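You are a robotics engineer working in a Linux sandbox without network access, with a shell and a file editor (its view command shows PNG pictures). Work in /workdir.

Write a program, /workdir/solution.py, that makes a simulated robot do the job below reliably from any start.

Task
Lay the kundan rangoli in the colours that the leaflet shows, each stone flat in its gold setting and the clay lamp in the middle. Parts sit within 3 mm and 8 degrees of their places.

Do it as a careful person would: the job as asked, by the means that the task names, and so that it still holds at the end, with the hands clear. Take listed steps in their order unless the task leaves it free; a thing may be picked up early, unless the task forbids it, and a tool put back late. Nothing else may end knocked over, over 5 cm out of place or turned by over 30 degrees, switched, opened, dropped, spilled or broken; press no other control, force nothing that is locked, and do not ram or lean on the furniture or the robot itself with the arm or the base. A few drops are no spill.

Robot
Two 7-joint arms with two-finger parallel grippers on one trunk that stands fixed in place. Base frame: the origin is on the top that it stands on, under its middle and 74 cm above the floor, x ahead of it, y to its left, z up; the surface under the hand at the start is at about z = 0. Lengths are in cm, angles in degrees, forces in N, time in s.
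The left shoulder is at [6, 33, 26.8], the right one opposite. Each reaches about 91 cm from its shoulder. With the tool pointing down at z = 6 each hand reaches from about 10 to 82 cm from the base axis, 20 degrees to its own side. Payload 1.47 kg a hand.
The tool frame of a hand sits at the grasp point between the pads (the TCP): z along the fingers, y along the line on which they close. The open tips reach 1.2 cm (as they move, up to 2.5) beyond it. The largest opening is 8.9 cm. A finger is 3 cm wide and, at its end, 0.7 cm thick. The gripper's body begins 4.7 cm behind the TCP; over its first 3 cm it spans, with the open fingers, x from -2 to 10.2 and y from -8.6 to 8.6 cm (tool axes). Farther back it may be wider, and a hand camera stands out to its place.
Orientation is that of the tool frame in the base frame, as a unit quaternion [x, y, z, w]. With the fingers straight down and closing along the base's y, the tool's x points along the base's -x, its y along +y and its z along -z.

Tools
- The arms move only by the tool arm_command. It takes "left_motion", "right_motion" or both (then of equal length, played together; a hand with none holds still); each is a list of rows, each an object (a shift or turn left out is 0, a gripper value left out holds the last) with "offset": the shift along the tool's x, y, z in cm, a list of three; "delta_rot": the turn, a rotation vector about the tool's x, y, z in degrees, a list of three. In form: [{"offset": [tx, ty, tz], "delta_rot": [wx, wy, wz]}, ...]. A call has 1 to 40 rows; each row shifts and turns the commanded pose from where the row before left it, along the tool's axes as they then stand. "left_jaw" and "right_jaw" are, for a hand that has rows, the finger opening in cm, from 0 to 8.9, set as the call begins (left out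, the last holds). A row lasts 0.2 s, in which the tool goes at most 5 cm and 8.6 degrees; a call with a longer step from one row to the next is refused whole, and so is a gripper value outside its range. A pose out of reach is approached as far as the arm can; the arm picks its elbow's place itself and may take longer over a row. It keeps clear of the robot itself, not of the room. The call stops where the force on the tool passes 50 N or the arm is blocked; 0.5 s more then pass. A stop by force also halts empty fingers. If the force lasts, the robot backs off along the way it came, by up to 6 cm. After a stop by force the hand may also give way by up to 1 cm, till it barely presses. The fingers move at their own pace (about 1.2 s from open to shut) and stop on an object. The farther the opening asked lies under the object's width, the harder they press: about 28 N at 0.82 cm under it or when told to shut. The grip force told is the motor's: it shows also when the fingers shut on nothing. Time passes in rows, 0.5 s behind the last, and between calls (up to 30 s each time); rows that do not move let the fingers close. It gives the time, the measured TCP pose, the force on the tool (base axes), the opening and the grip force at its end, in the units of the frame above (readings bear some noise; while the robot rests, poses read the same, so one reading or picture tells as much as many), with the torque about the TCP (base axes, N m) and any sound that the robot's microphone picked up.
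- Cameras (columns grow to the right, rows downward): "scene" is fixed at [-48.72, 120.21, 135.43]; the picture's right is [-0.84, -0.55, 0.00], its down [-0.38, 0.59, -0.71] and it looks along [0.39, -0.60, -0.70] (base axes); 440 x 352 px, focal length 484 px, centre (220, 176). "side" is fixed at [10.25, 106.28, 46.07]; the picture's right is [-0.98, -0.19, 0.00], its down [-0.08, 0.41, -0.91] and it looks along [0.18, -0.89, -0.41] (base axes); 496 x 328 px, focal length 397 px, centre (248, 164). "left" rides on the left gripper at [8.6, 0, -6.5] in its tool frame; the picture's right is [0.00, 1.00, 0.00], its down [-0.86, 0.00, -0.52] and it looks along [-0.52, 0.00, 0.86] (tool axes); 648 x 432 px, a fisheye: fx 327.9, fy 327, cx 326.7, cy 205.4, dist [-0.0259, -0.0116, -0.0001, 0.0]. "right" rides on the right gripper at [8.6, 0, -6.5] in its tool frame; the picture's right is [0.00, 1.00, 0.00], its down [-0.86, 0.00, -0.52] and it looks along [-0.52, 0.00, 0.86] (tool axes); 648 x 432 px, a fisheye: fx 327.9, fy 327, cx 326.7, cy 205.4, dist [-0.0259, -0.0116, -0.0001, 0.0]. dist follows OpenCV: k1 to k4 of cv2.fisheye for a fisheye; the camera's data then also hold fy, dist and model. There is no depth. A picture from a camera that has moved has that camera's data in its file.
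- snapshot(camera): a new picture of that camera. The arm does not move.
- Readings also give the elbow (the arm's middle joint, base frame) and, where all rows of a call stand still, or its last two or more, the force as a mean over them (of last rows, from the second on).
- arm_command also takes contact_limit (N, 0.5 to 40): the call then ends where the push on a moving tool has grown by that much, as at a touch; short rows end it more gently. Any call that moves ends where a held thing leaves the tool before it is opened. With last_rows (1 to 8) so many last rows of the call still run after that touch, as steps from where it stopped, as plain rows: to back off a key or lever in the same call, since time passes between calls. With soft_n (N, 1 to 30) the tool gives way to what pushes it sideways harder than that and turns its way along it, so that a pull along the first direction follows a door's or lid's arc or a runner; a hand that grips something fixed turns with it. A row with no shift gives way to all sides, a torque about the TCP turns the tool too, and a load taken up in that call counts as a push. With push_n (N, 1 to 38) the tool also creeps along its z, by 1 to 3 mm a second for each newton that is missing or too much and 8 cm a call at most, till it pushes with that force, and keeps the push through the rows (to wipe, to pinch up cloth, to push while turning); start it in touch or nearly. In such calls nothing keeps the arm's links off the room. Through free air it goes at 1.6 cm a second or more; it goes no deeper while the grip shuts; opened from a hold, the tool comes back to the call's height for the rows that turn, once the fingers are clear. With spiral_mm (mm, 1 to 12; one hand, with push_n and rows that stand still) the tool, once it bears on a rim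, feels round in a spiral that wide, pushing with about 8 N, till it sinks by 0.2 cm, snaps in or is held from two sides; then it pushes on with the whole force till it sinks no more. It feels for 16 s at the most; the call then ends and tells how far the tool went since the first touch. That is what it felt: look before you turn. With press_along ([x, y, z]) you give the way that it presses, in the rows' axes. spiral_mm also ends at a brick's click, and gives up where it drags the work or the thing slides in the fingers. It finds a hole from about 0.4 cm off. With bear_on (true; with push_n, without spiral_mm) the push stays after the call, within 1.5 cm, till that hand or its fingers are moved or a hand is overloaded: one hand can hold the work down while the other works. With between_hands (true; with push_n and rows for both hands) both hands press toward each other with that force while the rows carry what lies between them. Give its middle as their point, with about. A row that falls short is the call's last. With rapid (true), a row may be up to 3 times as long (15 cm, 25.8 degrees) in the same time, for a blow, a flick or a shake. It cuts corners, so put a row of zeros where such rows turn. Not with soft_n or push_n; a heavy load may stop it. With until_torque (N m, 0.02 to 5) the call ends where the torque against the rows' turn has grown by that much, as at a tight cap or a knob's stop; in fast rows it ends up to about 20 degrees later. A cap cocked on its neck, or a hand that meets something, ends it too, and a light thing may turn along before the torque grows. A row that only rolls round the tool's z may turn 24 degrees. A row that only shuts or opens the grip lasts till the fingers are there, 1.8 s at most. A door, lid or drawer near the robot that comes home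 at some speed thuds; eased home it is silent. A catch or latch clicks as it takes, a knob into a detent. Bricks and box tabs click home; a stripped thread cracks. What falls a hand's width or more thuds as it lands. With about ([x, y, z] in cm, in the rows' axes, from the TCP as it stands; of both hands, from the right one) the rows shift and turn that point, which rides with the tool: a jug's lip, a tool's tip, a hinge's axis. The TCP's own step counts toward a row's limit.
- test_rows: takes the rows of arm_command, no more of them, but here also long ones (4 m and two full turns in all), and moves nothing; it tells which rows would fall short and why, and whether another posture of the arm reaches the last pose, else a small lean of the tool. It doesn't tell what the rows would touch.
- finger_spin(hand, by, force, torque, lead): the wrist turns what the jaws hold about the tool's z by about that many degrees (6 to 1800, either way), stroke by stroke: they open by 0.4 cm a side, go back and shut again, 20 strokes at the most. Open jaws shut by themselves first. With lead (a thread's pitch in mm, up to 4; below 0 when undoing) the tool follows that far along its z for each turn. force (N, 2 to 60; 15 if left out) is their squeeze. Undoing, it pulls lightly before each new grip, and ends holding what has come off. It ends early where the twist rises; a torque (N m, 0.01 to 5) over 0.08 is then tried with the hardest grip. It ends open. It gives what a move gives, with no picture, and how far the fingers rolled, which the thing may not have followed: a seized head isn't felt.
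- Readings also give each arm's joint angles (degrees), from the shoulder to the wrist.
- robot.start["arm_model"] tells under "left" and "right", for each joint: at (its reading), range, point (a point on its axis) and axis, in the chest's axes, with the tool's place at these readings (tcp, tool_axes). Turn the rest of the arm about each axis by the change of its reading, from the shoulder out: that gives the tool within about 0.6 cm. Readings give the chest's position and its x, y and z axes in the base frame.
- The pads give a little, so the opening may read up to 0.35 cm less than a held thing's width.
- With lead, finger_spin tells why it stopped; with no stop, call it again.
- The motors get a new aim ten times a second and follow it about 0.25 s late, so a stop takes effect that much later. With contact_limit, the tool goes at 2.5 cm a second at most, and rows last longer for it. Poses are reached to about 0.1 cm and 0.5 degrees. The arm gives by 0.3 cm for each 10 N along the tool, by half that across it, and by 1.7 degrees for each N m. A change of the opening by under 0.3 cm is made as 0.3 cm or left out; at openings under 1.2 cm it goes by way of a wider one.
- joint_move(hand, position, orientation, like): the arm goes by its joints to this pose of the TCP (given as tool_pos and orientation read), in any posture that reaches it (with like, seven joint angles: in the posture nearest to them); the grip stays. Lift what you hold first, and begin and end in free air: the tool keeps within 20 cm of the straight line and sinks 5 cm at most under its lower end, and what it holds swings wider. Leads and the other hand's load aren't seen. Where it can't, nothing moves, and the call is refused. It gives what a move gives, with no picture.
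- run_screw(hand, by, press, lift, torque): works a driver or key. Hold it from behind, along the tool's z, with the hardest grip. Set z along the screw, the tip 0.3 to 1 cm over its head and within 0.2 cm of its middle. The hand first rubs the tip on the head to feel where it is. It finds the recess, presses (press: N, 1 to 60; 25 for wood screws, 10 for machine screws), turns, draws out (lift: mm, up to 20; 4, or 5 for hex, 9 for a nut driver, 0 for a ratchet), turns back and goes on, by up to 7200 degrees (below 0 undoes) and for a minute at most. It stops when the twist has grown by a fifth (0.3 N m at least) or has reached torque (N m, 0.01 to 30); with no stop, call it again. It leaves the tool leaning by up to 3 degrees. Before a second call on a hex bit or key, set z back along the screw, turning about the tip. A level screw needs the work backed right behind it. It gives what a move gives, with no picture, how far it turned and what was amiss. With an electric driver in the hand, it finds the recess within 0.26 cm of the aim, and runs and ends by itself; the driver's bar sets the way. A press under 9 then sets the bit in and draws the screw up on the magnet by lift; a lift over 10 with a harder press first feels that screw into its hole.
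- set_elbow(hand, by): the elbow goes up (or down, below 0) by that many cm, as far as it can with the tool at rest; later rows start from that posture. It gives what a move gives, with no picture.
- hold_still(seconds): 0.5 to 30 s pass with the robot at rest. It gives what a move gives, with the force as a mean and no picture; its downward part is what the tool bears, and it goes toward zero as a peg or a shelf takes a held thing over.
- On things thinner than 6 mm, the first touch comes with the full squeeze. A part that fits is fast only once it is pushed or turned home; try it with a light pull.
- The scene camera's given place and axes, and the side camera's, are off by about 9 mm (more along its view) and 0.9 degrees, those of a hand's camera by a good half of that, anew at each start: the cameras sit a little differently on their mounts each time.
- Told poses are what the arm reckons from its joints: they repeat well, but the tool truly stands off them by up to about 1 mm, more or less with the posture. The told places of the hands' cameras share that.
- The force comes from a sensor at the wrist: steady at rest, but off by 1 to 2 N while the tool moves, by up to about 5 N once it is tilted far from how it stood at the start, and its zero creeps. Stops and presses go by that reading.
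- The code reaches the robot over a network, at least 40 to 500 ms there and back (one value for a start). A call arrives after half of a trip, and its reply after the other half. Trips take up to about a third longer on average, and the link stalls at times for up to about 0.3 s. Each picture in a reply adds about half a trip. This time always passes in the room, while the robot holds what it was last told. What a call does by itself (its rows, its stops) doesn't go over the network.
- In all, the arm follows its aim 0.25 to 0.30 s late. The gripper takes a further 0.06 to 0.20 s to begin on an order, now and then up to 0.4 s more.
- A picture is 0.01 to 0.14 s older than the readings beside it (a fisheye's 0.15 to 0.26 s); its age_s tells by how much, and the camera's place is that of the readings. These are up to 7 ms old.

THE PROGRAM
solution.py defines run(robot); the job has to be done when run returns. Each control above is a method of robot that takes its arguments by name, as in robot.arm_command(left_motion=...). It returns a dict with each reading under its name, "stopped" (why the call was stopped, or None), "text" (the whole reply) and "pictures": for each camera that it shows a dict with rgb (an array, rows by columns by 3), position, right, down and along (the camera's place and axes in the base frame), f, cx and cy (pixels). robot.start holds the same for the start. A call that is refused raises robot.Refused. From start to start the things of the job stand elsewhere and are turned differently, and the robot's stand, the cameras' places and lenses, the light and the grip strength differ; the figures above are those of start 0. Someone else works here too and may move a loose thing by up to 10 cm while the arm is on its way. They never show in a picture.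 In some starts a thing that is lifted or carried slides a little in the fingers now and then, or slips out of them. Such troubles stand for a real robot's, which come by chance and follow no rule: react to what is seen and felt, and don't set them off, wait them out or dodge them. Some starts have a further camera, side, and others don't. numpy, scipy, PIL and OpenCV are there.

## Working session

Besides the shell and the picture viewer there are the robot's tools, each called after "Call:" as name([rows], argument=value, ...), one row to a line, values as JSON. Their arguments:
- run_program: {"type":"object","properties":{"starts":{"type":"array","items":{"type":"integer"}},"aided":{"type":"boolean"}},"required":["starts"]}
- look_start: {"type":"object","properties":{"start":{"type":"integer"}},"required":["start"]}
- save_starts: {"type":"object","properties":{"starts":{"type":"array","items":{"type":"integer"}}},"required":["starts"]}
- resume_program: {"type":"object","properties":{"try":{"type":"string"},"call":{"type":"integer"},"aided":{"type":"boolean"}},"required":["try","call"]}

Start 0 reads:
clock: 0.0
left_tool_pos: [39.21, 24.6, 29.58]
left_orientation: [-0.001, 1.0, -0.001, 0.0]
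left_wrist_force: [0.0, 0.0, 0.0]
left_torque: [0.0, 0.0, 0.0]
left_grip_width: 8.89
left_grasp_force: 0.1
left_joint angles: [74.7, -41.8, -44.6, 129.5, -28.0, 83.8, -138.2]
left_elbow: [5.11, 50.1, 51.08]
right_tool_pos: [38.4, -7.66, 34.37]
right_orientation: [0.0, 1.0, 0.0, 0.0]
right_wrist_force: [0.0, 0.0, 0.0]
right_torque: [0.0, 0.0, 0.0]
right_grip_width: 8.89
right_grasp_force: 0.1
right_joint angles: [42.6, -13.1, -4.0, 111.7, -0.9, 81.3, -141.2]
right_elbow: [5.11, -34.3, 56.49]
chest position: [0.0, 0.01, 26.8]
chest axes: [[1.0, 0.0004, 0.0], [-0.0004, 1.0, 0.0], [0.0, 0.0, 1.0]]
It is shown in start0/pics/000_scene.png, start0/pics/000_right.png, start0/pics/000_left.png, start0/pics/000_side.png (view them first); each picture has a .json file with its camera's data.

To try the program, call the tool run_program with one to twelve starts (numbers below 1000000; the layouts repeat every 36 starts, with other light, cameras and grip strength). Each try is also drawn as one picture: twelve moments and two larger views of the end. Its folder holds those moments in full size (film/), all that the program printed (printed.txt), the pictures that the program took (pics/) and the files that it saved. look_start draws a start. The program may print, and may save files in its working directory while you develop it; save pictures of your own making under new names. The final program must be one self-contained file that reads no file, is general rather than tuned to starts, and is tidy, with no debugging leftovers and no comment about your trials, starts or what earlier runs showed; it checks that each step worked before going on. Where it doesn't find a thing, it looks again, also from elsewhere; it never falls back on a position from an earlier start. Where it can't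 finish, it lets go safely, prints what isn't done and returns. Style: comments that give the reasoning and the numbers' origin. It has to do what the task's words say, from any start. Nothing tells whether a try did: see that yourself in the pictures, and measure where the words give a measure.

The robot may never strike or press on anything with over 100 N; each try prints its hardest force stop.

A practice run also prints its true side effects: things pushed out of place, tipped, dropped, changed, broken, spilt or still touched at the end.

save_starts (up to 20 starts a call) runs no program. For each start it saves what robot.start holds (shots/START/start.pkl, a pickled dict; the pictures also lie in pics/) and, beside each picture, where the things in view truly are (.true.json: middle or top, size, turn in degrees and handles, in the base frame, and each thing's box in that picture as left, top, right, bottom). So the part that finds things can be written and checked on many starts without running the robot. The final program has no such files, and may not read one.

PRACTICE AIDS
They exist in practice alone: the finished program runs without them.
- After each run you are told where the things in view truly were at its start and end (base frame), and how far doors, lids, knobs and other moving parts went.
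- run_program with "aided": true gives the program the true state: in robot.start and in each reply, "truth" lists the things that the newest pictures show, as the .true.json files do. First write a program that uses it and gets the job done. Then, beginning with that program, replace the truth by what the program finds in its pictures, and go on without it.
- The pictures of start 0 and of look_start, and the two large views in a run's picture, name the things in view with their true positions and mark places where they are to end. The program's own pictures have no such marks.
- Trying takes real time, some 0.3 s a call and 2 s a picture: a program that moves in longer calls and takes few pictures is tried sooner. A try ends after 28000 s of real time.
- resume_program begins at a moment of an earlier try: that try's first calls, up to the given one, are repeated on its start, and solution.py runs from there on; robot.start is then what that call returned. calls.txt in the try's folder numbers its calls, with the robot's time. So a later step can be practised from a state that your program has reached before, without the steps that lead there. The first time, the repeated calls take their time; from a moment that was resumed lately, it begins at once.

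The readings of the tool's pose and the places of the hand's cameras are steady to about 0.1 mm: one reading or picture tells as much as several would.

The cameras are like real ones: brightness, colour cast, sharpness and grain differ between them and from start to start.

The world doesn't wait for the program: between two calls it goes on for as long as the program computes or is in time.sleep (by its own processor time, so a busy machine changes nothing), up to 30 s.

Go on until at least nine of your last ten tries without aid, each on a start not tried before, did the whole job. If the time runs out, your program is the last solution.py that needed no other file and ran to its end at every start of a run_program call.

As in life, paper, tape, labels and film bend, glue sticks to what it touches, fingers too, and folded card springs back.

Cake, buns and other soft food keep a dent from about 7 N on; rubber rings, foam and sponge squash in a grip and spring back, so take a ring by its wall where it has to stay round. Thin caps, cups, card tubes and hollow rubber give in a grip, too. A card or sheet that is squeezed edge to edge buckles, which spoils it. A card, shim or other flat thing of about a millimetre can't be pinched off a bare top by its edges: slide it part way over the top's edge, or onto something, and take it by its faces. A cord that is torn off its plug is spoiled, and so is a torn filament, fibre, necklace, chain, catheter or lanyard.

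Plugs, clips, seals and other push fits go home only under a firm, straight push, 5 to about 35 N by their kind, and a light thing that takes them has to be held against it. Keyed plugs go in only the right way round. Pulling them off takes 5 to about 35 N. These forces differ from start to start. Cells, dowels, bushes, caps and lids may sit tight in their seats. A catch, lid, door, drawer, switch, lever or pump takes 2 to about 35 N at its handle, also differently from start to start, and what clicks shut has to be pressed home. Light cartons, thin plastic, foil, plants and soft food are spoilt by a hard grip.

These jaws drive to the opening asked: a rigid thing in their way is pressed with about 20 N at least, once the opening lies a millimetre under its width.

```bash
cd /workdir; ls -laR . | head -50; cat start0/pics/*.json; nproc; python3 -c "import cv2, scipy, numpy; print(cv2.__version__, scipy.__version__, numpy.__version__)"; python3 --version
```

```text
.:
total 16
drwxr-xr-x  4 agent agent 4096 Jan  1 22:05 .
drwxr-xr-x 22 root  root  4096 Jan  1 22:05 ..
drwxr-xr-x  2 agent agent 4096 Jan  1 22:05 pics
drwxr-xr-x  3 agent agent 4096 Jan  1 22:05 start0

./pics:
total 8
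drwxr-xr-x 2 agent agent 4096 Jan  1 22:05 .
drwxr-xr-x 4 agent agent 4096 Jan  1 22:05 ..

./start0:
total 12
drwxr-xr-x 3 agent agent 4096 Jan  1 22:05 .
drwxr-xr-x 4 agent agent 4096 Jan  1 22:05 ..
drwxr-xr-x 2 agent agent 4096 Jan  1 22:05 pics

./start0/pics:
total 1320
drwxr-xr-x 2 agent agent   4096 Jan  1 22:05 .
drwxr-xr-x 3 agent agent   4096 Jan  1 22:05 ..
-rw-r--r-- 1 agent agent    268 Jan  1  1970 000_left.json
-rw-r--r-- 1 agent agent 424104 Jan  1  1970 000_left.png
-rw-r--r-- 1 agent agent    267 Jan  1  1970 000_right.json
-rw-r--r-- 1 agent agent 392402 Jan  1  1970 000_right.png
-rw-r--r-- 1 agent agent    199 Jan  1  1970 000_scene.json
-rw-r--r-- 1 agent agent 253939 Jan  1  1970 000_scene.png
-rw-r--r-- 1 agent agent    195 Jan  1  1970 000_side.json
-rw-r--r-- 1 agent agent 251049 Jan  1  1970 000_side.png
{"position": [30.39, 24.59, 36.02], "right": [-0.0028, 1.0, -0.003], "down": [0.8558, 0.0039, 0.5174], "along": [0.5174, -0.0011, -0.8558], "f": 327.9, "cx": 326.7, "cy": 205.4, "fy": 327.0, "dist": [-0.0259, -0.0116, -0.0001, 0.0], "model": "fisheye", "age_s": 0.247}{"position": [29.85, -7.7, 40.83], "right": [-0.0011, 1.0, -0.0003], "down": [0.8555, 0.0011, 0.5178], "along": [0.5178, 0.0003, -0.8555], "f": 327.9, "cx": 326.7, "cy": 205.4, "fy": 327.0, "dist": [-0.0259, -0.0116, -0.0001, 0.0], "model": "fisheye", "age_s": 0.227}{"position": [-48.72, 120.21, 135.43], "right": [-0.8376, -0.5463, 0.0], "down": [-0.3837, 0.5883, -0.7118], "along": [0.3889, -0.5962, -0.7024], "f": 483.6, "cx": 220.0, "cy": 176.0, "age_s": 0.109}{"position": [10.25, 106.28, 46.07], "right": [-0.9809, -0.1945, 0.0], "down": [-0.0805, 0.4061, -0.9103], "along": [0.177, -0.8929, -0.414], "f": 397.1, "cx": 248.0, "cy": 164.0, "age_s": 0.116}2
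4.12.0 1.16.1 2.3.5
Python 3.13.15
```

View /workdir/start0/pics/000_scene.png

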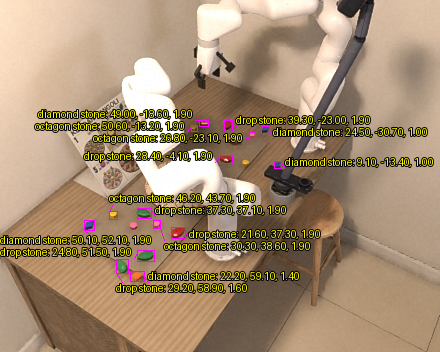

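View /workdir/start0/pics/000_right.png

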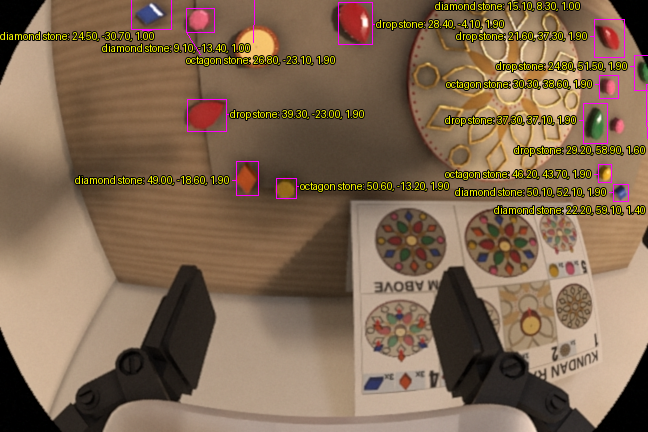

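View /workdir/start0/pics/000_left.png

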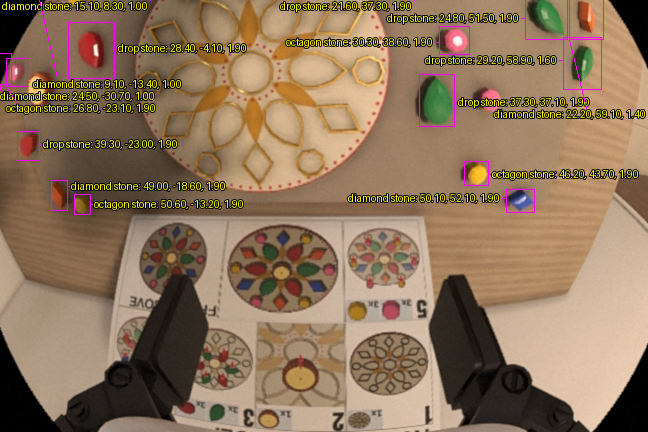

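View /workdir/start0/pics/000_side.png

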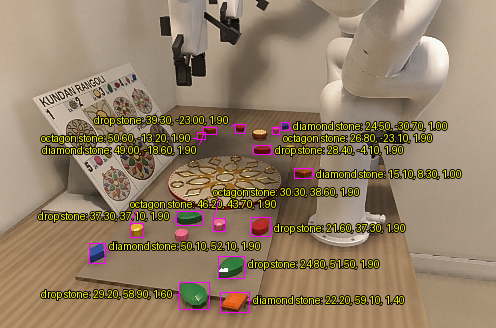

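Call:
save_starts(starts=[0,1,2,3,4,5,6,7,8,9,10,11,12,13,14,15,16,17,18,19])

```text
shots/0: start.pkl, pics/000_scene.true.json, pics/000_right.true.json, pics/000_left.true.json, pics/000_side.true.json
shots/1: start.pkl, pics/000_scene.true.json, pics/000_right.true.json, pics/000_left.true.json, pics/000_side.true.json
shots/2: start.pkl, pics/000_scene.true.json, pics/000_right.true.json, pics/000_left.true.json, pics/000_side.true.json
shots/3: start.pkl, pics/000_scene.true.json, pics/000_right.true.json, pics/000_left.true.json, pics/000_side.true.json
shots/4: start.pkl, pics/000_scene.true.json, pics/000_right.true.json, pics/000_left.true.json, pics/000_side.true.json
shots/5: start.pkl, pics/000_scene.true.json, pics/000_right.true.json, pics/000_left.true.json, pics/000_side.true.json
shots/6: start.pkl, pics/000_scene.true.json, pics/000_right.true.json, pics/000_left.true.json, pics/000_side.true.json
shots/7: start.pkl, pics/000_scene.true.json, pics/000_right.true.json, pics/000_left.true.json, pics/000_side.true.json
shots/8: start.pkl, pics/000_scene.true.json, pics/000_right.true.json, pics/000_left.true.json, pics/000_side.true.json
shots/9: start.pkl, pics/000_scene.true.json, pics/000_right.true.json, pics/000_left.true.json, pics/000_side.true.json
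shots/10: start.pkl, pics/000_scene.true.json, pics/000_right.true.json, pics/000_left.true.json, pics/000_side.true.json
shots/11: start.pkl, pics/000_scene.true.json, pics/000_right.true.json, pics/000_left.true.json, pics/000_side.true.json
shots/12: start.pkl, pics/000_scene.true.json, pics/000_right.true.json, pics/000_left.true.json, pics/000_side.true.json
shots/13: start.pkl, pics/000_scene.true.json, pics/000_right.true.json, pics/000_left.true.json, pics/000_side.true.json
shots/14: start.pkl, pics/000_scene.true.json, pics/000_right.true.json, pics/000_left.true.json, pics/000_side.true.json
shots/15: start.pkl, pics/000_scene.true.json, pics/000_right.true.json, pics/000_left.true.json, pics/000_side.true.json
shots/16: start.pkl, pics/000_scene.true.json, pics/000_right.true.json, pics/000_left.true.json, pics/000_side.true.json
shots/17: start.pkl, pics/000_scene.true.json, pics/000_right.true.json, pics/000_left.true.json, pics/000_side.true.json
shots/18: start.pkl, pics/000_scene.true.json, pics/000_right.true.json, pics/000_left.true.json, pics/000_side.true.json
shots/19: start.pkl, pics/000_scene.true.json, pics/000_right.true.json, pics/000_left.true.json, pics/000_side.true.json
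```

Call:
save_starts(starts=[20,21,22,23,24,25,26,27,28,29,30,31,32,33,34,35])

```text
shots/20: start.pkl, pics/000_scene.true.json, pics/000_right.true.json, pics/000_left.true.json, pics/000_side.true.json
shots/21: start.pkl, pics/000_scene.true.json, pics/000_right.true.json, pics/000_left.true.json, pics/000_side.true.json
shots/22: start.pkl, pics/000_scene.true.json, pics/000_right.true.json, pics/000_left.true.json, pics/000_side.true.json
shots/23: start.pkl, pics/000_scene.true.json, pics/000_right.true.json, pics/000_left.true.json, pics/000_side.true.json
shots/24: start.pkl, pics/000_scene.true.json, pics/000_right.true.json, pics/000_left.true.json, pics/000_side.true.json
shots/25: start.pkl, pics/000_scene.true.json, pics/000_right.true.json, pics/000_left.true.json, pics/000_side.true.json
shots/26: start.pkl, pics/000_scene.true.json, pics/000_right.true.json, pics/000_left.true.json, pics/000_side.true.json
shots/27: start.pkl, pics/000_scene.true.json, pics/000_right.true.json, pics/000_left.true.json, pics/000_side.true.json
shots/28: start.pkl, pics/000_scene.true.json, pics/000_right.true.json, pics/000_left.true.json, pics/000_side.true.json
shots/29: start.pkl, pics/000_scene.true.json, pics/000_right.true.json, pics/000_left.true.json, pics/000_side.true.json
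shots/30: start.pkl, pics/000_scene.true.json, pics/000_right.true.json, pics/000_left.true.json, pics/000_side.true.json
shots/31: start.pkl, pics/000_scene.true.json, pics/000_right.true.json, pics/000_left.true.json, pics/000_side.true.json
shots/32: start.pkl, pics/000_scene.true.json, pics/000_right.true.json, pics/000_left.true.json, pics/000_side.true.json
shots/33: start.pkl, pics/000_scene.true.json, pics/000_right.true.json, pics/000_left.true.json, pics/000_side.true.json
shots/34: start.pkl, pics/000_scene.true.json, pics/000_right.true.json, pics/000_left.true.json, pics/000_side.true.json
shots/35: start.pkl, pics/000_scene.true.json, pics/000_right.true.json, pics/000_left.true.json, pics/000_side.true.json
```

```bash
cd /workdir; ls -R shots/0; cat shots/0/pics/000_left.true.json; echo; cat shots/0/pics/000_scene.true.json; python3 -c "
import pickle
s=pickle.load(open('shots/0/start.pkl','rb'))
for k,v in s.items():
    if k=='pictures':
        for c,p in v.items(): print(c,{a:(b if a!='rgb' else b.shape) for a,b in p.items()})
    else: print(k,':',v)
"
```

```text
shots/0:
pics
start.pkl

shots/0/pics:
000_left.json
000_left.png
000_left.true.json
000_right.json
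000_right.png
000_right.true.json
000_scene.json
000_scene.png
000_scene.true.json
000_side.json
000_side.png
000_side.true.json
{"time_s": 0.0, "things": [{"name": "drop stone", "centre": [28.4, -4.1, 1.9], "size": [5.5, 3.3, 2.0], "yaw": 23.0, "tilt": 0, "foot_top_z": [0.9, 2.9], "box": [68, 22, 114, 78]}, {"name": "drop stone", "centre": [24.8, 51.5, 1.9], "size": [5.5, 3.3, 2.0], "yaw": 56.0, "tilt": 0, "foot_top_z": [0.9, 2.9], "box": [525, -7, 567, 39]}, {"name": "drop stone", "centre": [39.3, -23.0, 1.9], "size": [5.5, 3.3, 2.0], "yaw": 114.0, "tilt": 0, "foot_top_z": [0.9, 2.9], "box": [17, 131, 39, 160]}, {"name": "drop stone", "centre": [29.2, 58.9, 1.6], "size": [5.5, 3.3, 2.0], "yaw": -22.0, "tilt": 21, "foot_top_z": [-0.2, 3.4], "box": [563, 37, 601, 89]}, {"name": "drop stone", "centre": [21.6, 37.3, 1.9], "size": [5.5, 3.3, 2.0], "yaw": -111.0, "tilt": 0, "foot_top_z": [0.9, 2.9], "box": [418, -53, 476, -11]}, {"name": "drop stone", "centre": [37.3, 37.1, 1.9], "size": [5.5, 3.3, 2.0], "yaw": -171.0, "tilt": 0, "foot_top_z": [0.9, 2.9], "box": [419, 74, 454, 126]}, {"name": "diamond stone", "centre": [24.5, -30.7, 1.0], "size": [4.6, 3.0, 2.0], "yaw": 73.0, "tilt": 0, "foot_top_z": [0.0, 2.0], "box": [-10, 53, 11, 84]}, {"name": "diamond stone", "centre": [15.1, 8.3, 1.0], "size": [4.6, 3.0, 2.0], "yaw": 11.0, "tilt": 0, "foot_top_z": [0.0, 2.0], "box": [154, -95, 200, -49]}, {"name": "diamond stone", "centre": [9.1, -13.4, 1.0], "size": [4.6, 3.0, 2.0], "yaw": -102.0, "tilt": 0, "foot_top_z": [0.0, 2.0], "box": [33, -76, 82, -27]}, {"name": "diamond stone", "centre": [22.2, 59.1, 1.4], "size": [4.6, 3.0, 2.0], "yaw": -154.0, "tilt": 30, "foot_top_z": [-0.7, 3.5], "box": [569, -7, 603, 39]}, {"name": "diamond stone", "centre": [50.1, 52.1, 1.9], "size": [4.6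, 3.0, 2.0], "yaw": -91.0, "tilt": 0, "foot_top_z": [0.9, 2.9], "box": [506, 189, 534, 212]}, {"name": "diamond stone", "centre": [49.0, -18.6, 1.9], "size": [4.6, 3.0, 2.0], "yaw": -1.0, "tilt": 0, "foot_top_z": [0.9, 2.9], "box": [51, 180, 67, 210]}, {"name": "octagon stone", "centre": [50.6, -13.2, 1.9], "size": [2.7, 2.7, 2.0], "yaw": 147.0, "tilt": 0, "foot_top_z": [0.9, 2.9], "box": [74, 194, 90, 214]}, {"name": "octagon stone", "centre": [26.8, -23.1, 1.9], "size": [2.7, 2.7, 2.0], "yaw": 26.0, "tilt": 0, "foot_top_z": [0.9, 2.9], "box": [6, 58, 27, 86]}, {"name": "octagon stone", "centre": [46.2, 43.7, 1.9], "size": [2.7, 2.7, 2.0], "yaw": -38.0, "tilt": 0, "foot_top_z": [0.9, 2.9], "box": [464, 161, 488, 185]}, {"name": "octagon stone", "centre": [30.3, 38.6, 1.9], "size": [2.7, 2.7, 2.0], "yaw": -98.0, "tilt": 0, "foot_top_z": [0.9, 2.9], "box": [439, 26, 469, 54]}]}
{"time_s": 0.0, "things": [{"name": "drop stone", "centre": [28.4, -4.1, 1.9], "size": [5.5, 3.3, 2.0], "yaw": 23.0, "tilt": 0, "foot_top_z": [0.9, 2.9], "box": [219, 155, 232, 163]}, {"name": "drop stone", "centre": [24.8, 51.5, 1.9], "size": [5.5, 3.3, 2.0], "yaw": 56.0, "tilt": 0, "foot_top_z": [0.9, 2.9], "box": [137, 250, 154, 261]}, {"name": "drop stone", "centre": [39.3, -23.0, 1.9], "size": [5.5, 3.3, 2.0], "yaw": 114.0, "tilt": 0, "foot_top_z": [0.9, 2.9], "box": [224, 120, 232, 131]}, {"name": "drop stone", "centre": [29.2, 58.9, 1.6], "size": [5.5, 3.3, 2.0], "yaw": -22.0, "tilt": 21, "foot_top_z": [-0.2, 3.4], "box": [116, 259, 128, 273]}, {"name": "drop stone", "centre": [21.6, 37.3, 1.9], "size": [5.5, 3.3, 2.0], "yaw": -111.0, "tilt": 0, "foot_top_z": [0.9, 2.9], "box": [171, 227, 185, 238]}, {"name": "drop stone", "centre": [37.3, 37.1, 1.9], "size": [5.5, 3.3, 2.0], "yaw": -171.0,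 "tilt": 0, "foot_top_z": [0.9, 2.9], "box": [137, 208, 151, 218]}, {"name": "diamond stone", "centre": [24.5, -30.7, 1.0], "size": [4.6, 3.0, 2.0], "yaw": 73.0, "tilt": 0, "foot_top_z": [0.0, 2.0], "box": [261, 126, 269, 133]}, {"name": "diamond stone", "centre": [15.1, 8.3, 1.0], "size": [4.6, 3.0, 2.0], "yaw": 11.0, "tilt": 0, "foot_top_z": [0.0, 2.0]}, {"name": "diamond stone", "centre": [9.1, -13.4, 1.0], "size": [4.6, 3.0, 2.0], "yaw": -102.0, "tilt": 0, "foot_top_z": [0.0, 2.0], "box": [274, 161, 281, 168]}, {"name": "diamond stone", "centre": [22.2, 59.1, 1.4], "size": [4.6, 3.0, 2.0], "yaw": -154.0, "tilt": 30, "foot_top_z": [-0.7, 3.5], "box": [130, 271, 144, 281]}, {"name": "diamond stone", "centre": [50.1, 52.1, 1.9], "size": [4.6, 3.0, 2.0], "yaw": -91.0, "tilt": 0, "foot_top_z": [0.9, 2.9], "box": [84, 220, 94, 230]}, {"name": "diamond stone", "centre": [49.0, -18.6, 1.9], "size": [4.6, 3.0, 2.0], "yaw": -1.0, "tilt": 0, "foot_top_z": [0.9, 2.9], "box": [199, 120, 208, 126]}, {"name": "octagon stone", "centre": [50.6, -13.2, 1.9], "size": [2.7, 2.7, 2.0], "yaw": 147.0, "tilt": 0, "foot_top_z": [0.9, 2.9], "box": [191, 125, 197, 131]}, {"name": "octagon stone", "centre": [26.8, -23.1, 1.9], "size": [2.7, 2.7, 2.0], "yaw": 26.0, "tilt": 0, "foot_top_z": [0.9, 2.9], "box": [249, 132, 255, 139]}, {"name": "octagon stone", "centre": [46.2, 43.7, 1.9], "size": [2.7, 2.7, 2.0], "yaw": -38.0, "tilt": 0, "foot_top_z": [0.9, 2.9], "box": [109, 211, 117, 219]}, {"name": "octagon stone", "centre": [30.3, 38.6, 1.9], "size": [2.7, 2.7, 2.0], "yaw": -98.0, "tilt": 0, "foot_top_z": [0.9, 2.9], "box": [153, 220, 160, 228]}]}stopped : None
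text : clock: 0.0
left_tool_pos: [39.21, 24.6, 29.58]
left_orientation: [-0.001, 1.0, -0.001, 0.0]
left_wrist_force: [0.0, 0.0, 0.0]
left_torque: [0.0, 0.0, 0.0]
left_grip_width: 8.89
left_grasp_force: 0.1
left_joint angles: [74.7, -41.8, -44.6, 129.5, -28.0, 83.8, -138.2]
left_elbow: [5.11, 50.1, 51.08]
right_tool_pos: [38.4, -7.66, 34.37]
right_orientation: [0.0, 1.0, 0.0, 0.0]
right_wrist_force: [0.0, 0.0, 0.0]
right_torque: [0.0, 0.0, 0.0]
right_grip_width: 8.89
right_grasp_force: 0.1
right_joint angles: [42.6, -13.1, -4.0, 111.7, -0.9, 81.3, -141.2]
right_elbow: [5.11, -34.3, 56.49]
chest position: [0.0, 0.01, 26.8]
chest axes: [[1.0, 0.0004, 0.0], [-0.0004, 1.0, 0.0], [0.0, 0.0, 1.0]]
clock : 0.0
left_tool_pos : [39.21, 24.6, 29.58]
left_orientation : [-0.001, 1.0, -0.001, 0.0]
left_wrist_force : [0.0, 0.0, 0.0]
left_torque : [0.0, 0.0, 0.0]
left_grip_width : 8.89
left_grasp_force : 0.1
left_joint angles : [74.7, -41.8, -44.6, 129.5, -28.0, 83.8, -138.2]
left_elbow : [5.11, 50.1, 51.08]
right_tool_pos : [38.4, -7.66, 34.37]
right_orientation : [0.0, 1.0, 0.0, 0.0]
right_wrist_force : [0.0, 0.0, 0.0]
right_torque : [0.0, 0.0, 0.0]
right_grip_width : 8.89
right_grasp_force : 0.1
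right_joint angles : [42.6, -13.1, -4.0, 111.7, -0.9, 81.3, -141.2]
right_elbow : [5.11, -34.3, 56.49]
chest position : [0.0, 0.01, 26.8]
chest axes : [[1.0, 0.0004, 0.0], [-0.0004, 1.0, 0.0], [0.0, 0.0, 1.0]]
scene {'position': array([-48.72, 120.21, 135.43]), 'right': array([-0.8376, -0.5463,  0.    ]), 'down': array([-0.3837,  0.5883, -0.7118]), 'along': array([ 0.3889, -0.5962, -0.7024]), 'f': 483.6, 'cx': 220.0, 'cy': 176.0, 'age_s': 0.109, 'rgb': (352, 440, 3)}
right {'position': array([29.85, -7.7 , 40.83]), 'right': array([-1.1e-03,  1.0e+00, -3.0e-04]), 'down': array([0.8555, 0.0011, 0.5178]), 'along': array([ 5.178e-01,  3.000e-04, -8.555e-01]), 'f': 327.9, 'cx': 326.7, 'cy': 205.4, 'fy': 327.0, 'dist': array([-0.0259, -0.0116, -0.0001,  0.    ]), 'model': 'fisheye', 'age_s': 0.227, 'rgb': (432, 648, 3)}
left {'position': array([30.39, 24.59, 36.02]), 'right': array([-0.0028,  1.    , -0.003 ]), 'down': array([0.8558, 0.0039, 0.5174]), 'along': array([ 0.5174, -0.0011, -0.8558]), 'f': 327.9, 'cx': 326.7, 'cy': 205.4, 'fy': 327.0, 'dist': array([-0.0259, -0.0116, -0.0001,  0.    ]), 'model': 'fisheye', 'age_s': 0.247, 'rgb': (432, 648, 3)}
side {'position': array([ 10.25, 106.28,  46.07]), 'right': array([-0.9809, -0.1945,  0.    ]), 'down': array([-0.0805,  0.4061, -0.9103]), 'along': array([ 0.177 , -0.8929, -0.414 ]), 'f': 397.1, 'cx': 248.0, 'cy': 164.0, 'age_s': 0.116, 'rgb': (328, 496, 3)}
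arm_model : {'left': {'at': [74.73, -41.82, -44.6, 129.49, -27.97, 83.76, -138.19], 'range': [[-175.0, 175.0], [-116.0, 118.0], [-175.0, 175.0], [-3.0, 181.0], [-175.0, 175.0], [-95.0, 178.0], [-175.0, 175.0]], 'point': [[6.0, 33.0, 0.0], [6.0, 33.0, 0.0], [0.85, 51.85, 21.84], [5.14, 50.13, 24.33], [33.54, 29.71, 27.45], [33.54, 29.71, 27.45], [39.21, 24.64, 17.75]], 'axis': [[0.0, 0.0, -1.0], [0.9647, 0.2634, 0.0], [0.1757, -0.6432, -0.7452], [0.5491, 0.6924, -0.4682], [-0.7423, 0.6614, 0.1075], [0.6651, 0.7468, -0.002], [0.0005, 0.0023, 1.0]], 'slides': [False, False, False, False, False, False, False], 'tcp': [39.21, 24.6, 2.78], 'tool_axes': [[-1.0, -0.0021, 0.0005], [-0.0021, 1.0, -0.0023], [-0.0005, -0.0023, -1.0]]}, 'right': {'at': [42.62, -13.11, -4.03, 111.72, -0.92, 81.34, -141.19], 'range': [[-175.0, 175.0], [-116.0, 118.0], [-175.0, 175.0], [-3.0, 181.0], [-175.0, 175.0], [-95.0, 178.0], [-175.0, 175.0]], 'point': [[6.0, -33.0, 0.0], [6.0, -33.0, 0.0], [1.11, -37.5, 28.54], [5.11, -34.32, 29.73], [32.47, -12.45, 32.25], [32.47, -12.45, 32.25], [38.4, -7.69, 22.55]], 'axis': [[0.0, 0.0, 1.0], [-0.6771, 0.7359, 0.0], [-0.167, -0.1536, 0.9739], [-0.6251, 0.7804, 0.0159], [0.7702, 0.6199, -0.1502], [-0.627, 0.779, 0.0001], [0.0002, 0.0003, -1.0]], 'slides': [False, False, False, False, False, False, False], 'tcp': [38.4, -7.68, 7.57], 'tool_axes': [[-1.0, -0.0004, -0.0002], [-0.0004, 1.0, 0.0003], [0.0002, 0.0003, -1.0]]}}
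```

```bash
cd /workdir; mkdir -p tmp; cat > tools_view.py <<'E'
import sys, cv2, numpy as np
# usage: out scale cols files...
out=sys.argv[1]; sc=float(sys.argv[2]); cols=int(sys.argv[3])
ims=[cv2.imread(f) for f in sys.argv[4:]]
ims=[cv2.resize(i,None,fx=sc,fy=sc,interpolation=cv2.INTER_CUBIC if sc>1 else cv2.INTER_AREA) for i in ims]
H=max(i.shape[0] for i in ims);W=max(i.shape[1] for i in ims)
rows=(len(ims)+cols-1)//cols
M=np.zeros((rows*H,cols*W,3),np.uint8)
for k,i in enumerate(ims):
    M[k//cols*H:k//cols*H+i.shape[0],k%cols*W:k%cols*W+i.shape[1]]=i
cv2.imwrite(out,M)
E
python3 tools_view.py tmp/a.png 2.5 1 shots/0/pics/000_left.png; python3 tools_view.py tmp/b.png 3 1 shots/0/pics/000_side.png;  python3 tools_view.py tmp/c.png 2.5 1 shots/0/pics/000_right.png
```

```text
(no output)
```

View /workdir/tmp/a.png

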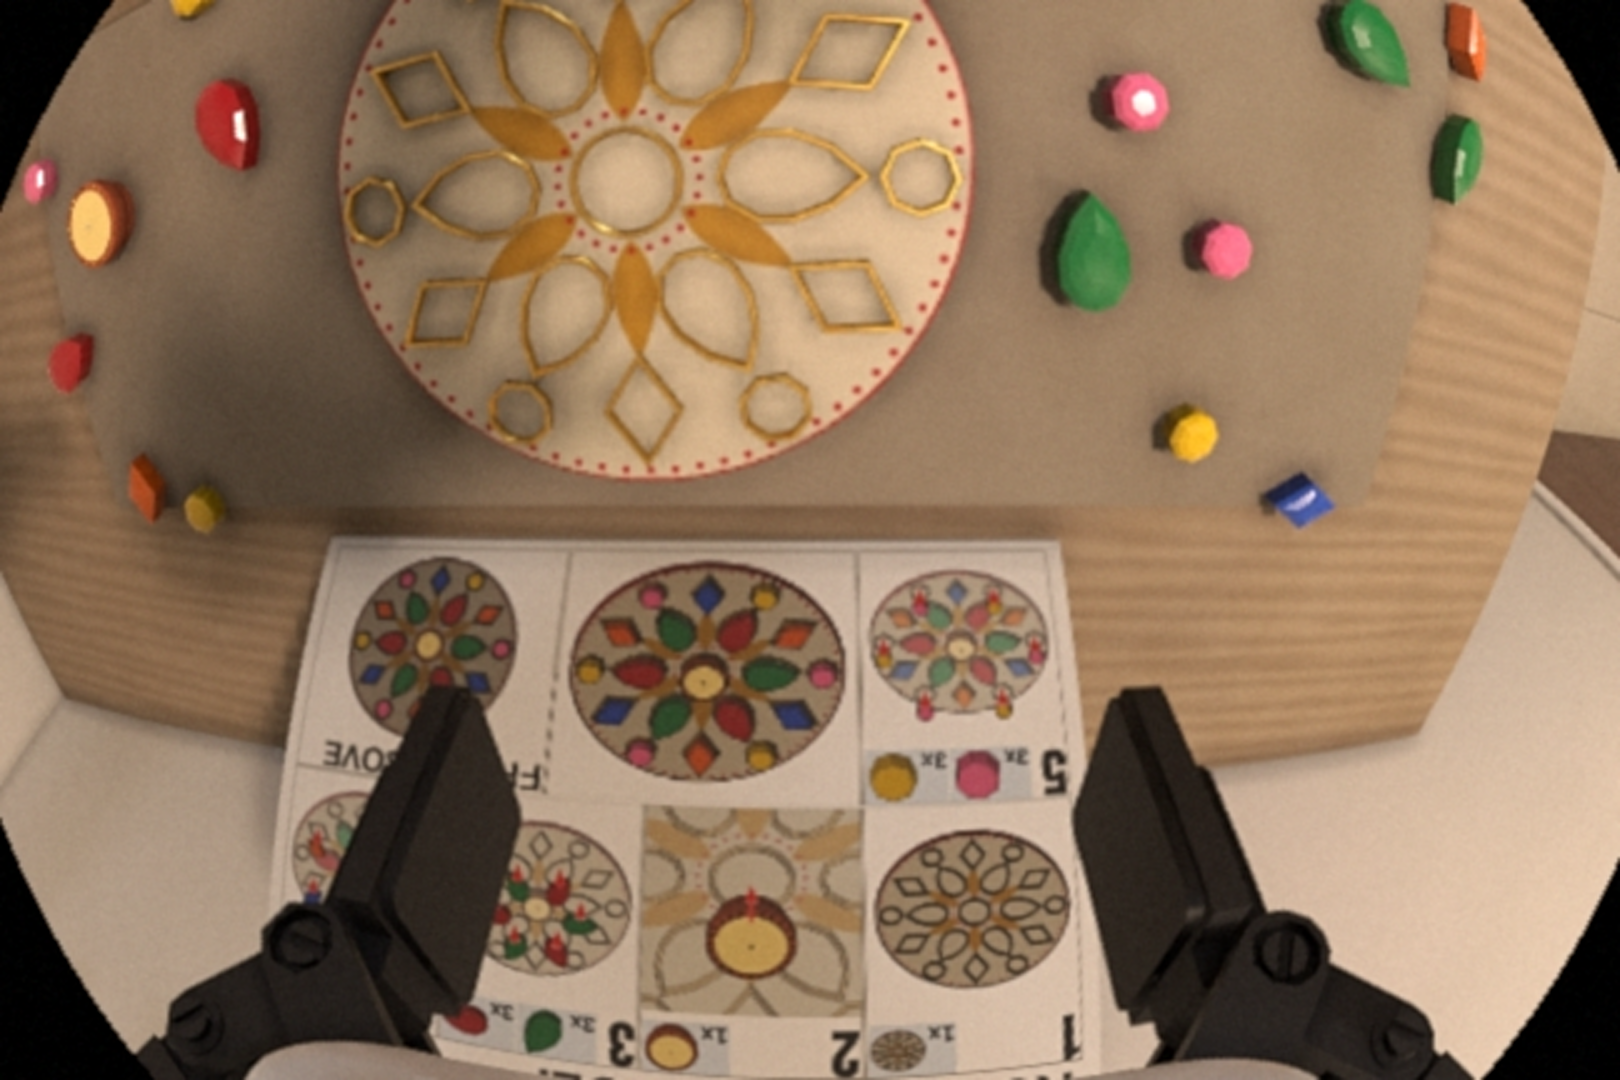

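View /workdir/tmp/b.png

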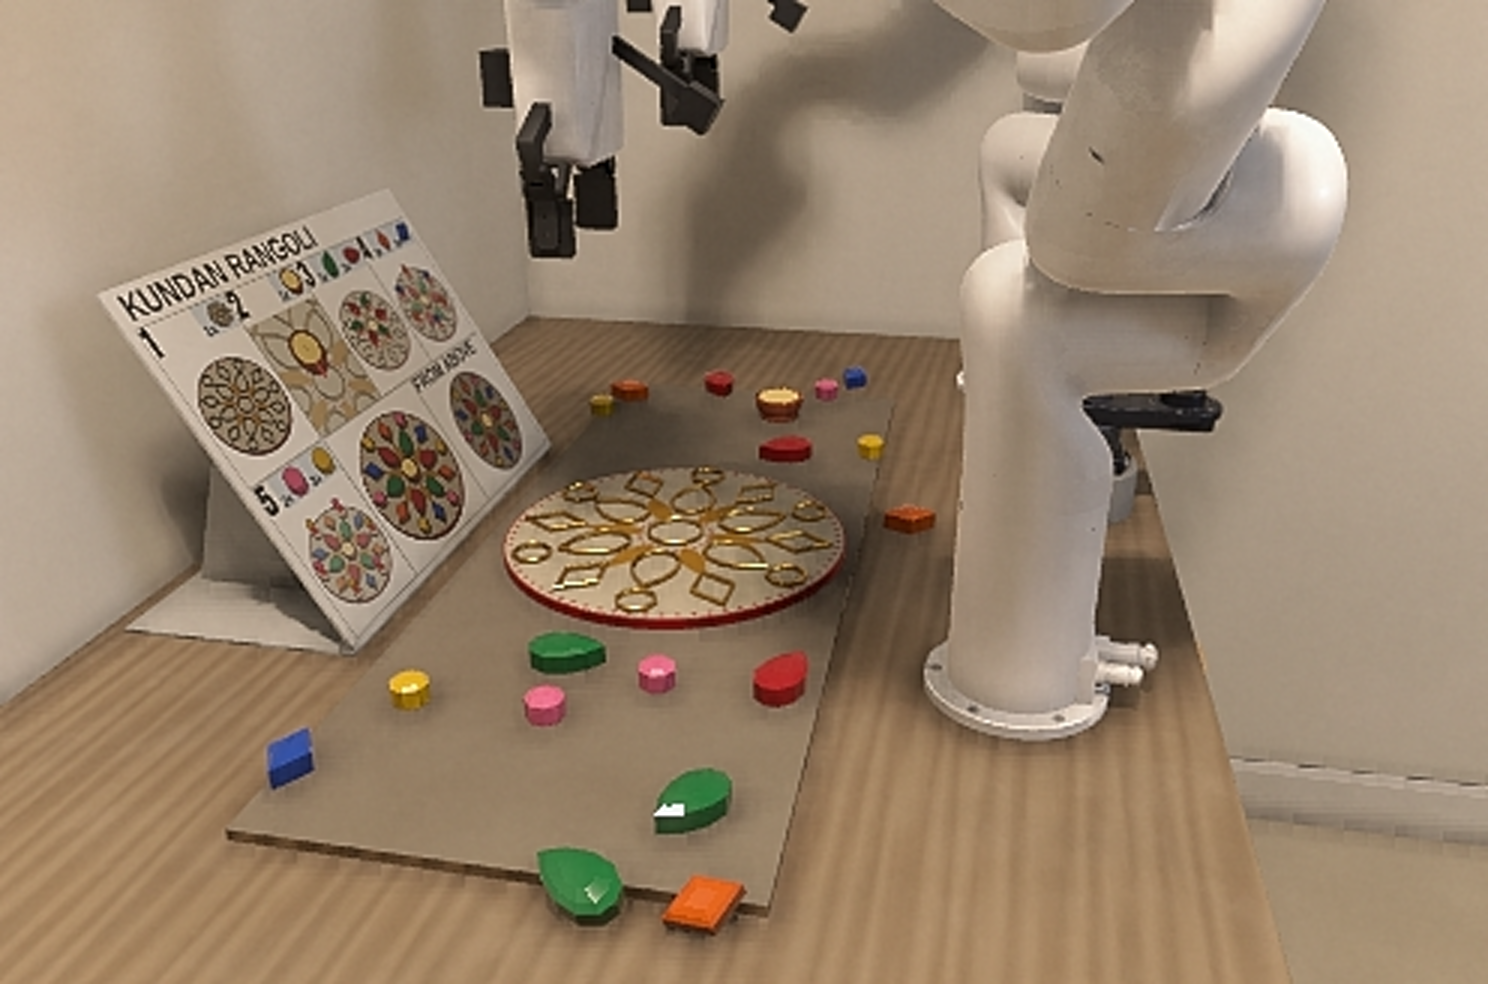

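```bash
cd /workdir; python3 tools_view.py tmp/a.png 1 3 $(for i in 1 2 3 4 5 6 7 8 9 10 11 12; do echo shots/$i/pics/000_side.png; done); python3 tools_view.py tmp/b.png 0.9 3 $(for i in 1 2 3 4 5 6 7 8 9 10 11 12; do echo shots/$i/pics/000_left.png; done); python3 - <<'E'
import json,glob,collections
for s in range(36):
    T={}
    for f in glob.glob(f'shots/{s}/pics/*.true.json'):
        for t in json.load(open(f))['things']:
            T[(t['name'],tuple(t['centre']))]=t
    c=collections.Counter((k[0],tuple(v['size'])) for k,v in T.items())
    print(s,dict(c),[ (t['name'][:3],t['tilt']) for t in T.values() if t['tilt']>2])
E
```

```text
0 {('drop stone', (5.5, 3.3, 2.0)): 6, ('diamond stone', (4.6, 3.0, 2.0)): 6, ('octagon stone', (2.7, 2.7, 2.0)): 4} [('dro', 21), ('dia', 30)]
1 {('drop stone', (5.5, 3.3, 2.0)): 6, ('diamond stone', (4.6, 3.0, 2.0)): 6, ('octagon stone', (2.7, 2.7, 2.0)): 4} [('dro', 12), ('dro', 12)]
2 {('drop stone', (5.5, 3.3, 2.0)): 6, ('diamond stone', (4.6, 3.0, 2.0)): 6, ('octagon stone', (2.7, 2.7, 2.0)): 4} [('dro', 14)]
3 {('drop stone', (5.5, 3.3, 2.0)): 6, ('diamond stone', (4.6, 3.0, 2.0)): 6, ('octagon stone', (2.7, 2.7, 2.0)): 4} [('dia', 26), ('oct', 90)]
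4 {('drop stone', (5.5, 3.3, 2.0)): 6, ('diamond stone', (4.6, 3.0, 2.0)): 6, ('octagon stone', (2.7, 2.7, 2.0)): 4} [('dia', 90)]
5 {('drop stone', (5.5, 3.3, 2.0)): 6, ('diamond stone', (4.6, 3.0, 2.0)): 6, ('octagon stone', (2.7, 2.7, 2.0)): 4} [('dro', 30), ('oct', 34)]
6 {('drop stone', (5.5, 3.3, 2.0)): 6, ('diamond stone', (4.6, 3.0, 2.0)): 6, ('octagon stone', (2.7, 2.7, 2.0)): 4} [('dro', 21), ('dia', 22), ('dia', 24)]
7 {('drop stone', (5.5, 3.3, 2.0)): 6, ('diamond stone', (4.6, 3.0, 2.0)): 6, ('octagon stone', (2.7, 2.7, 2.0)): 4} []
8 {('drop stone', (5.5, 3.3, 2.0)): 6, ('diamond stone', (4.6, 3.0, 2.0)): 6, ('octagon stone', (2.7, 2.7, 2.0)): 4} [('dia', 25), ('oct', 90)]
9 {('drop stone', (5.5, 3.3, 2.0)): 6, ('diamond stone', (4.6, 3.0, 2.0)): 6, ('octagon stone', (2.7, 2.7, 2.0)): 4} [('dia', 90)]
10 {('drop stone', (5.5, 3.3, 2.0)): 6, ('diamond stone', (4.6, 3.0, 2.0)): 6, ('octagon stone', (2.7, 2.7, 2.0)): 4} [('dro', 21), ('dia', 18)]
11 {('drop stone', (5.5, 3.3, 2.0)): 6, ('diamond stone', (4.6, 3.0, 2.0)): 6, ('octagon stone', (2.7, 2.7, 2.0)): 4} [('dia', 90), ('oct', 90)]
12 {('drop stone', (5.5, 3.3, 2.0)): 6, ('diamond stone', (4.6, 3.0, 2.0)): 6, ('octagon stone', (2.7, 2.7, 2.0)): 4} [('dia', 90), ('dia', 27), ('oct', 90)]
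13 {('drop stone', (5.5, 3.3, 2.0)): 6, ('diamond stone', (4.6, 3.0, 2.0)): 6, ('octagon stone', (2.7, 2.7, 2.0)): 4} [('dro', 16), ('dro', 23), ('dia', 90)]
14 {('drop stone', (5.5, 3.3, 2.0)): 6, ('diamond stone', (4.6, 3.0, 2.0)): 6, ('octagon stone', (2.7, 2.7, 2.0)): 4} []
15 {('drop stone', (5.5, 3.3, 2.0)): 6, ('diamond stone', (4.6, 3.0, 2.0)): 6, ('octagon stone', (2.7, 2.7, 2.0)): 4} [('dro', 19), ('oct', 31), ('oct', 28)]
16 {('drop stone', (5.5, 3.3, 2.0)): 6, ('diamond stone', (4.6, 3.0, 2.0)): 6, ('octagon stone', (2.7, 2.7, 2.0)): 4} [('dia', 90), ('oct', 30), ('oct', 39)]
17 {('drop stone', (5.5, 3.3, 2.0)): 6, ('diamond stone', (4.6, 3.0, 2.0)): 6, ('octagon stone', (2.7, 2.7, 2.0)): 4} [('oct', 35)]
18 {('drop stone', (5.5, 3.3, 2.0)): 6, ('diamond stone', (4.6, 3.0, 2.0)): 6, ('octagon stone', (2.7, 2.7, 2.0)): 4} [('dro', 14), ('dia', 26)]
19 {('drop stone', (5.5, 3.3, 2.0)): 6, ('diamond stone', (4.6, 3.0, 2.0)): 6, ('octagon stone', (2.7, 2.7, 2.0)): 4} [('dia', 22)]
20 {('drop stone', (5.5, 3.3, 2.0)): 6, ('diamond stone', (4.6, 3.0, 2.0)): 6, ('octagon stone', (2.7, 2.7, 2.0)): 4} []
21 {('drop stone', (5.5, 3.3, 2.0)): 6, ('diamond stone', (4.6, 3.0, 2.0)): 6, ('octagon stone', (2.7, 2.7, 2.0)): 4} [('dro', 14), ('dro', 16), ('oct', 90)]
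22 {('drop stone', (5.5, 3.3, 2.0)): 6, ('diamond stone', (4.6, 3.0, 2.0)): 6, ('octagon stone', (2.7, 2.7, 2.0)): 4} [('dro', 15), ('dro', 19), ('dia', 16)]
23 {('drop stone', (5.5, 3.3, 2.0)): 6, ('diamond stone', (4.6, 3.0, 2.0)): 6, ('octagon stone', (2.7, 2.7, 2.0)): 4} [('dro', 22), ('dia', 90)]
24 {('drop stone', (5.5, 3.3, 2.0)): 6, ('diamond stone', (4.6, 3.0, 2.0)): 6, ('octagon stone', (2.7, 2.7, 2.0)): 4} [('dia', 19)]
25 {('drop stone', (5.5, 3.3, 2.0)): 6, ('diamond stone', (4.6, 3.0, 2.0)): 6, ('octagon stone', (2.7, 2.7, 2.0)): 4} []
26 {('drop stone', (5.5, 3.3, 2.0)): 6, ('diamond stone', (4.6, 3.0, 2.0)): 6, ('octagon stone', (2.7, 2.7, 2.0)): 4} [('dia', 27), ('dia', 31)]
27 {('drop stone', (5.5, 3.3, 2.0)): 6, ('diamond stone', (4.6, 3.0, 2.0)): 5, ('octagon stone', (2.7, 2.7, 2.0)): 5} [('dia', 15), ('oct', 29)]
28 {('drop stone', (5.5, 3.3, 2.0)): 6, ('diamond stone', (4.6, 3.0, 2.0)): 6, ('octagon stone', (2.7, 2.7, 2.0)): 4} []
29 {('drop stone', (5.5, 3.3, 2.0)): 6, ('diamond stone', (4.6, 3.0, 2.0)): 6, ('octagon stone', (2.7, 2.7, 2.0)): 4} [('oct', 180)]
30 {('drop stone', (5.5, 3.3, 2.0)): 6, ('diamond stone', (4.6, 3.0, 2.0)): 6, ('octagon stone', (2.7, 2.7, 2.0)): 4} [('dro', 11), ('dia', 28), ('dia', 24)]
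31 {('drop stone', (5.5, 3.3, 2.0)): 6, ('diamond stone', (4.6, 3.0, 2.0)): 6, ('octagon stone', (2.7, 2.7, 2.0)): 4} [('dro', 15), ('dia', 29)]
32 {('drop stone', (5.5, 3.3, 2.0)): 6, ('diamond stone', (4.6, 3.0, 2.0)): 6, ('octagon stone', (2.7, 2.7, 2.0)): 4} [('dro', 26), ('oct', 28)]
33 {('drop stone', (5.5, 3.3, 2.0)): 6, ('diamond stone', (4.6, 3.0, 2.0)): 6, ('octagon stone', (2.7, 2.7, 2.0)): 4} [('dro', 13)]
34 {('drop stone', (5.5, 3.3, 2.0)): 6, ('diamond stone', (4.6, 3.0, 2.0)): 6, ('octagon stone', (2.7, 2.7, 2.0)): 4} [('dro', 20), ('dia', 17), ('oct', 90)]
35 {('drop stone', (5.5, 3.3, 2.0)): 6, ('diamond stone', (4.6, 3.0, 2.0)): 6, ('octagon stone', (2.7, 2.7, 2.0)): 4} [('dro', 14)]
```

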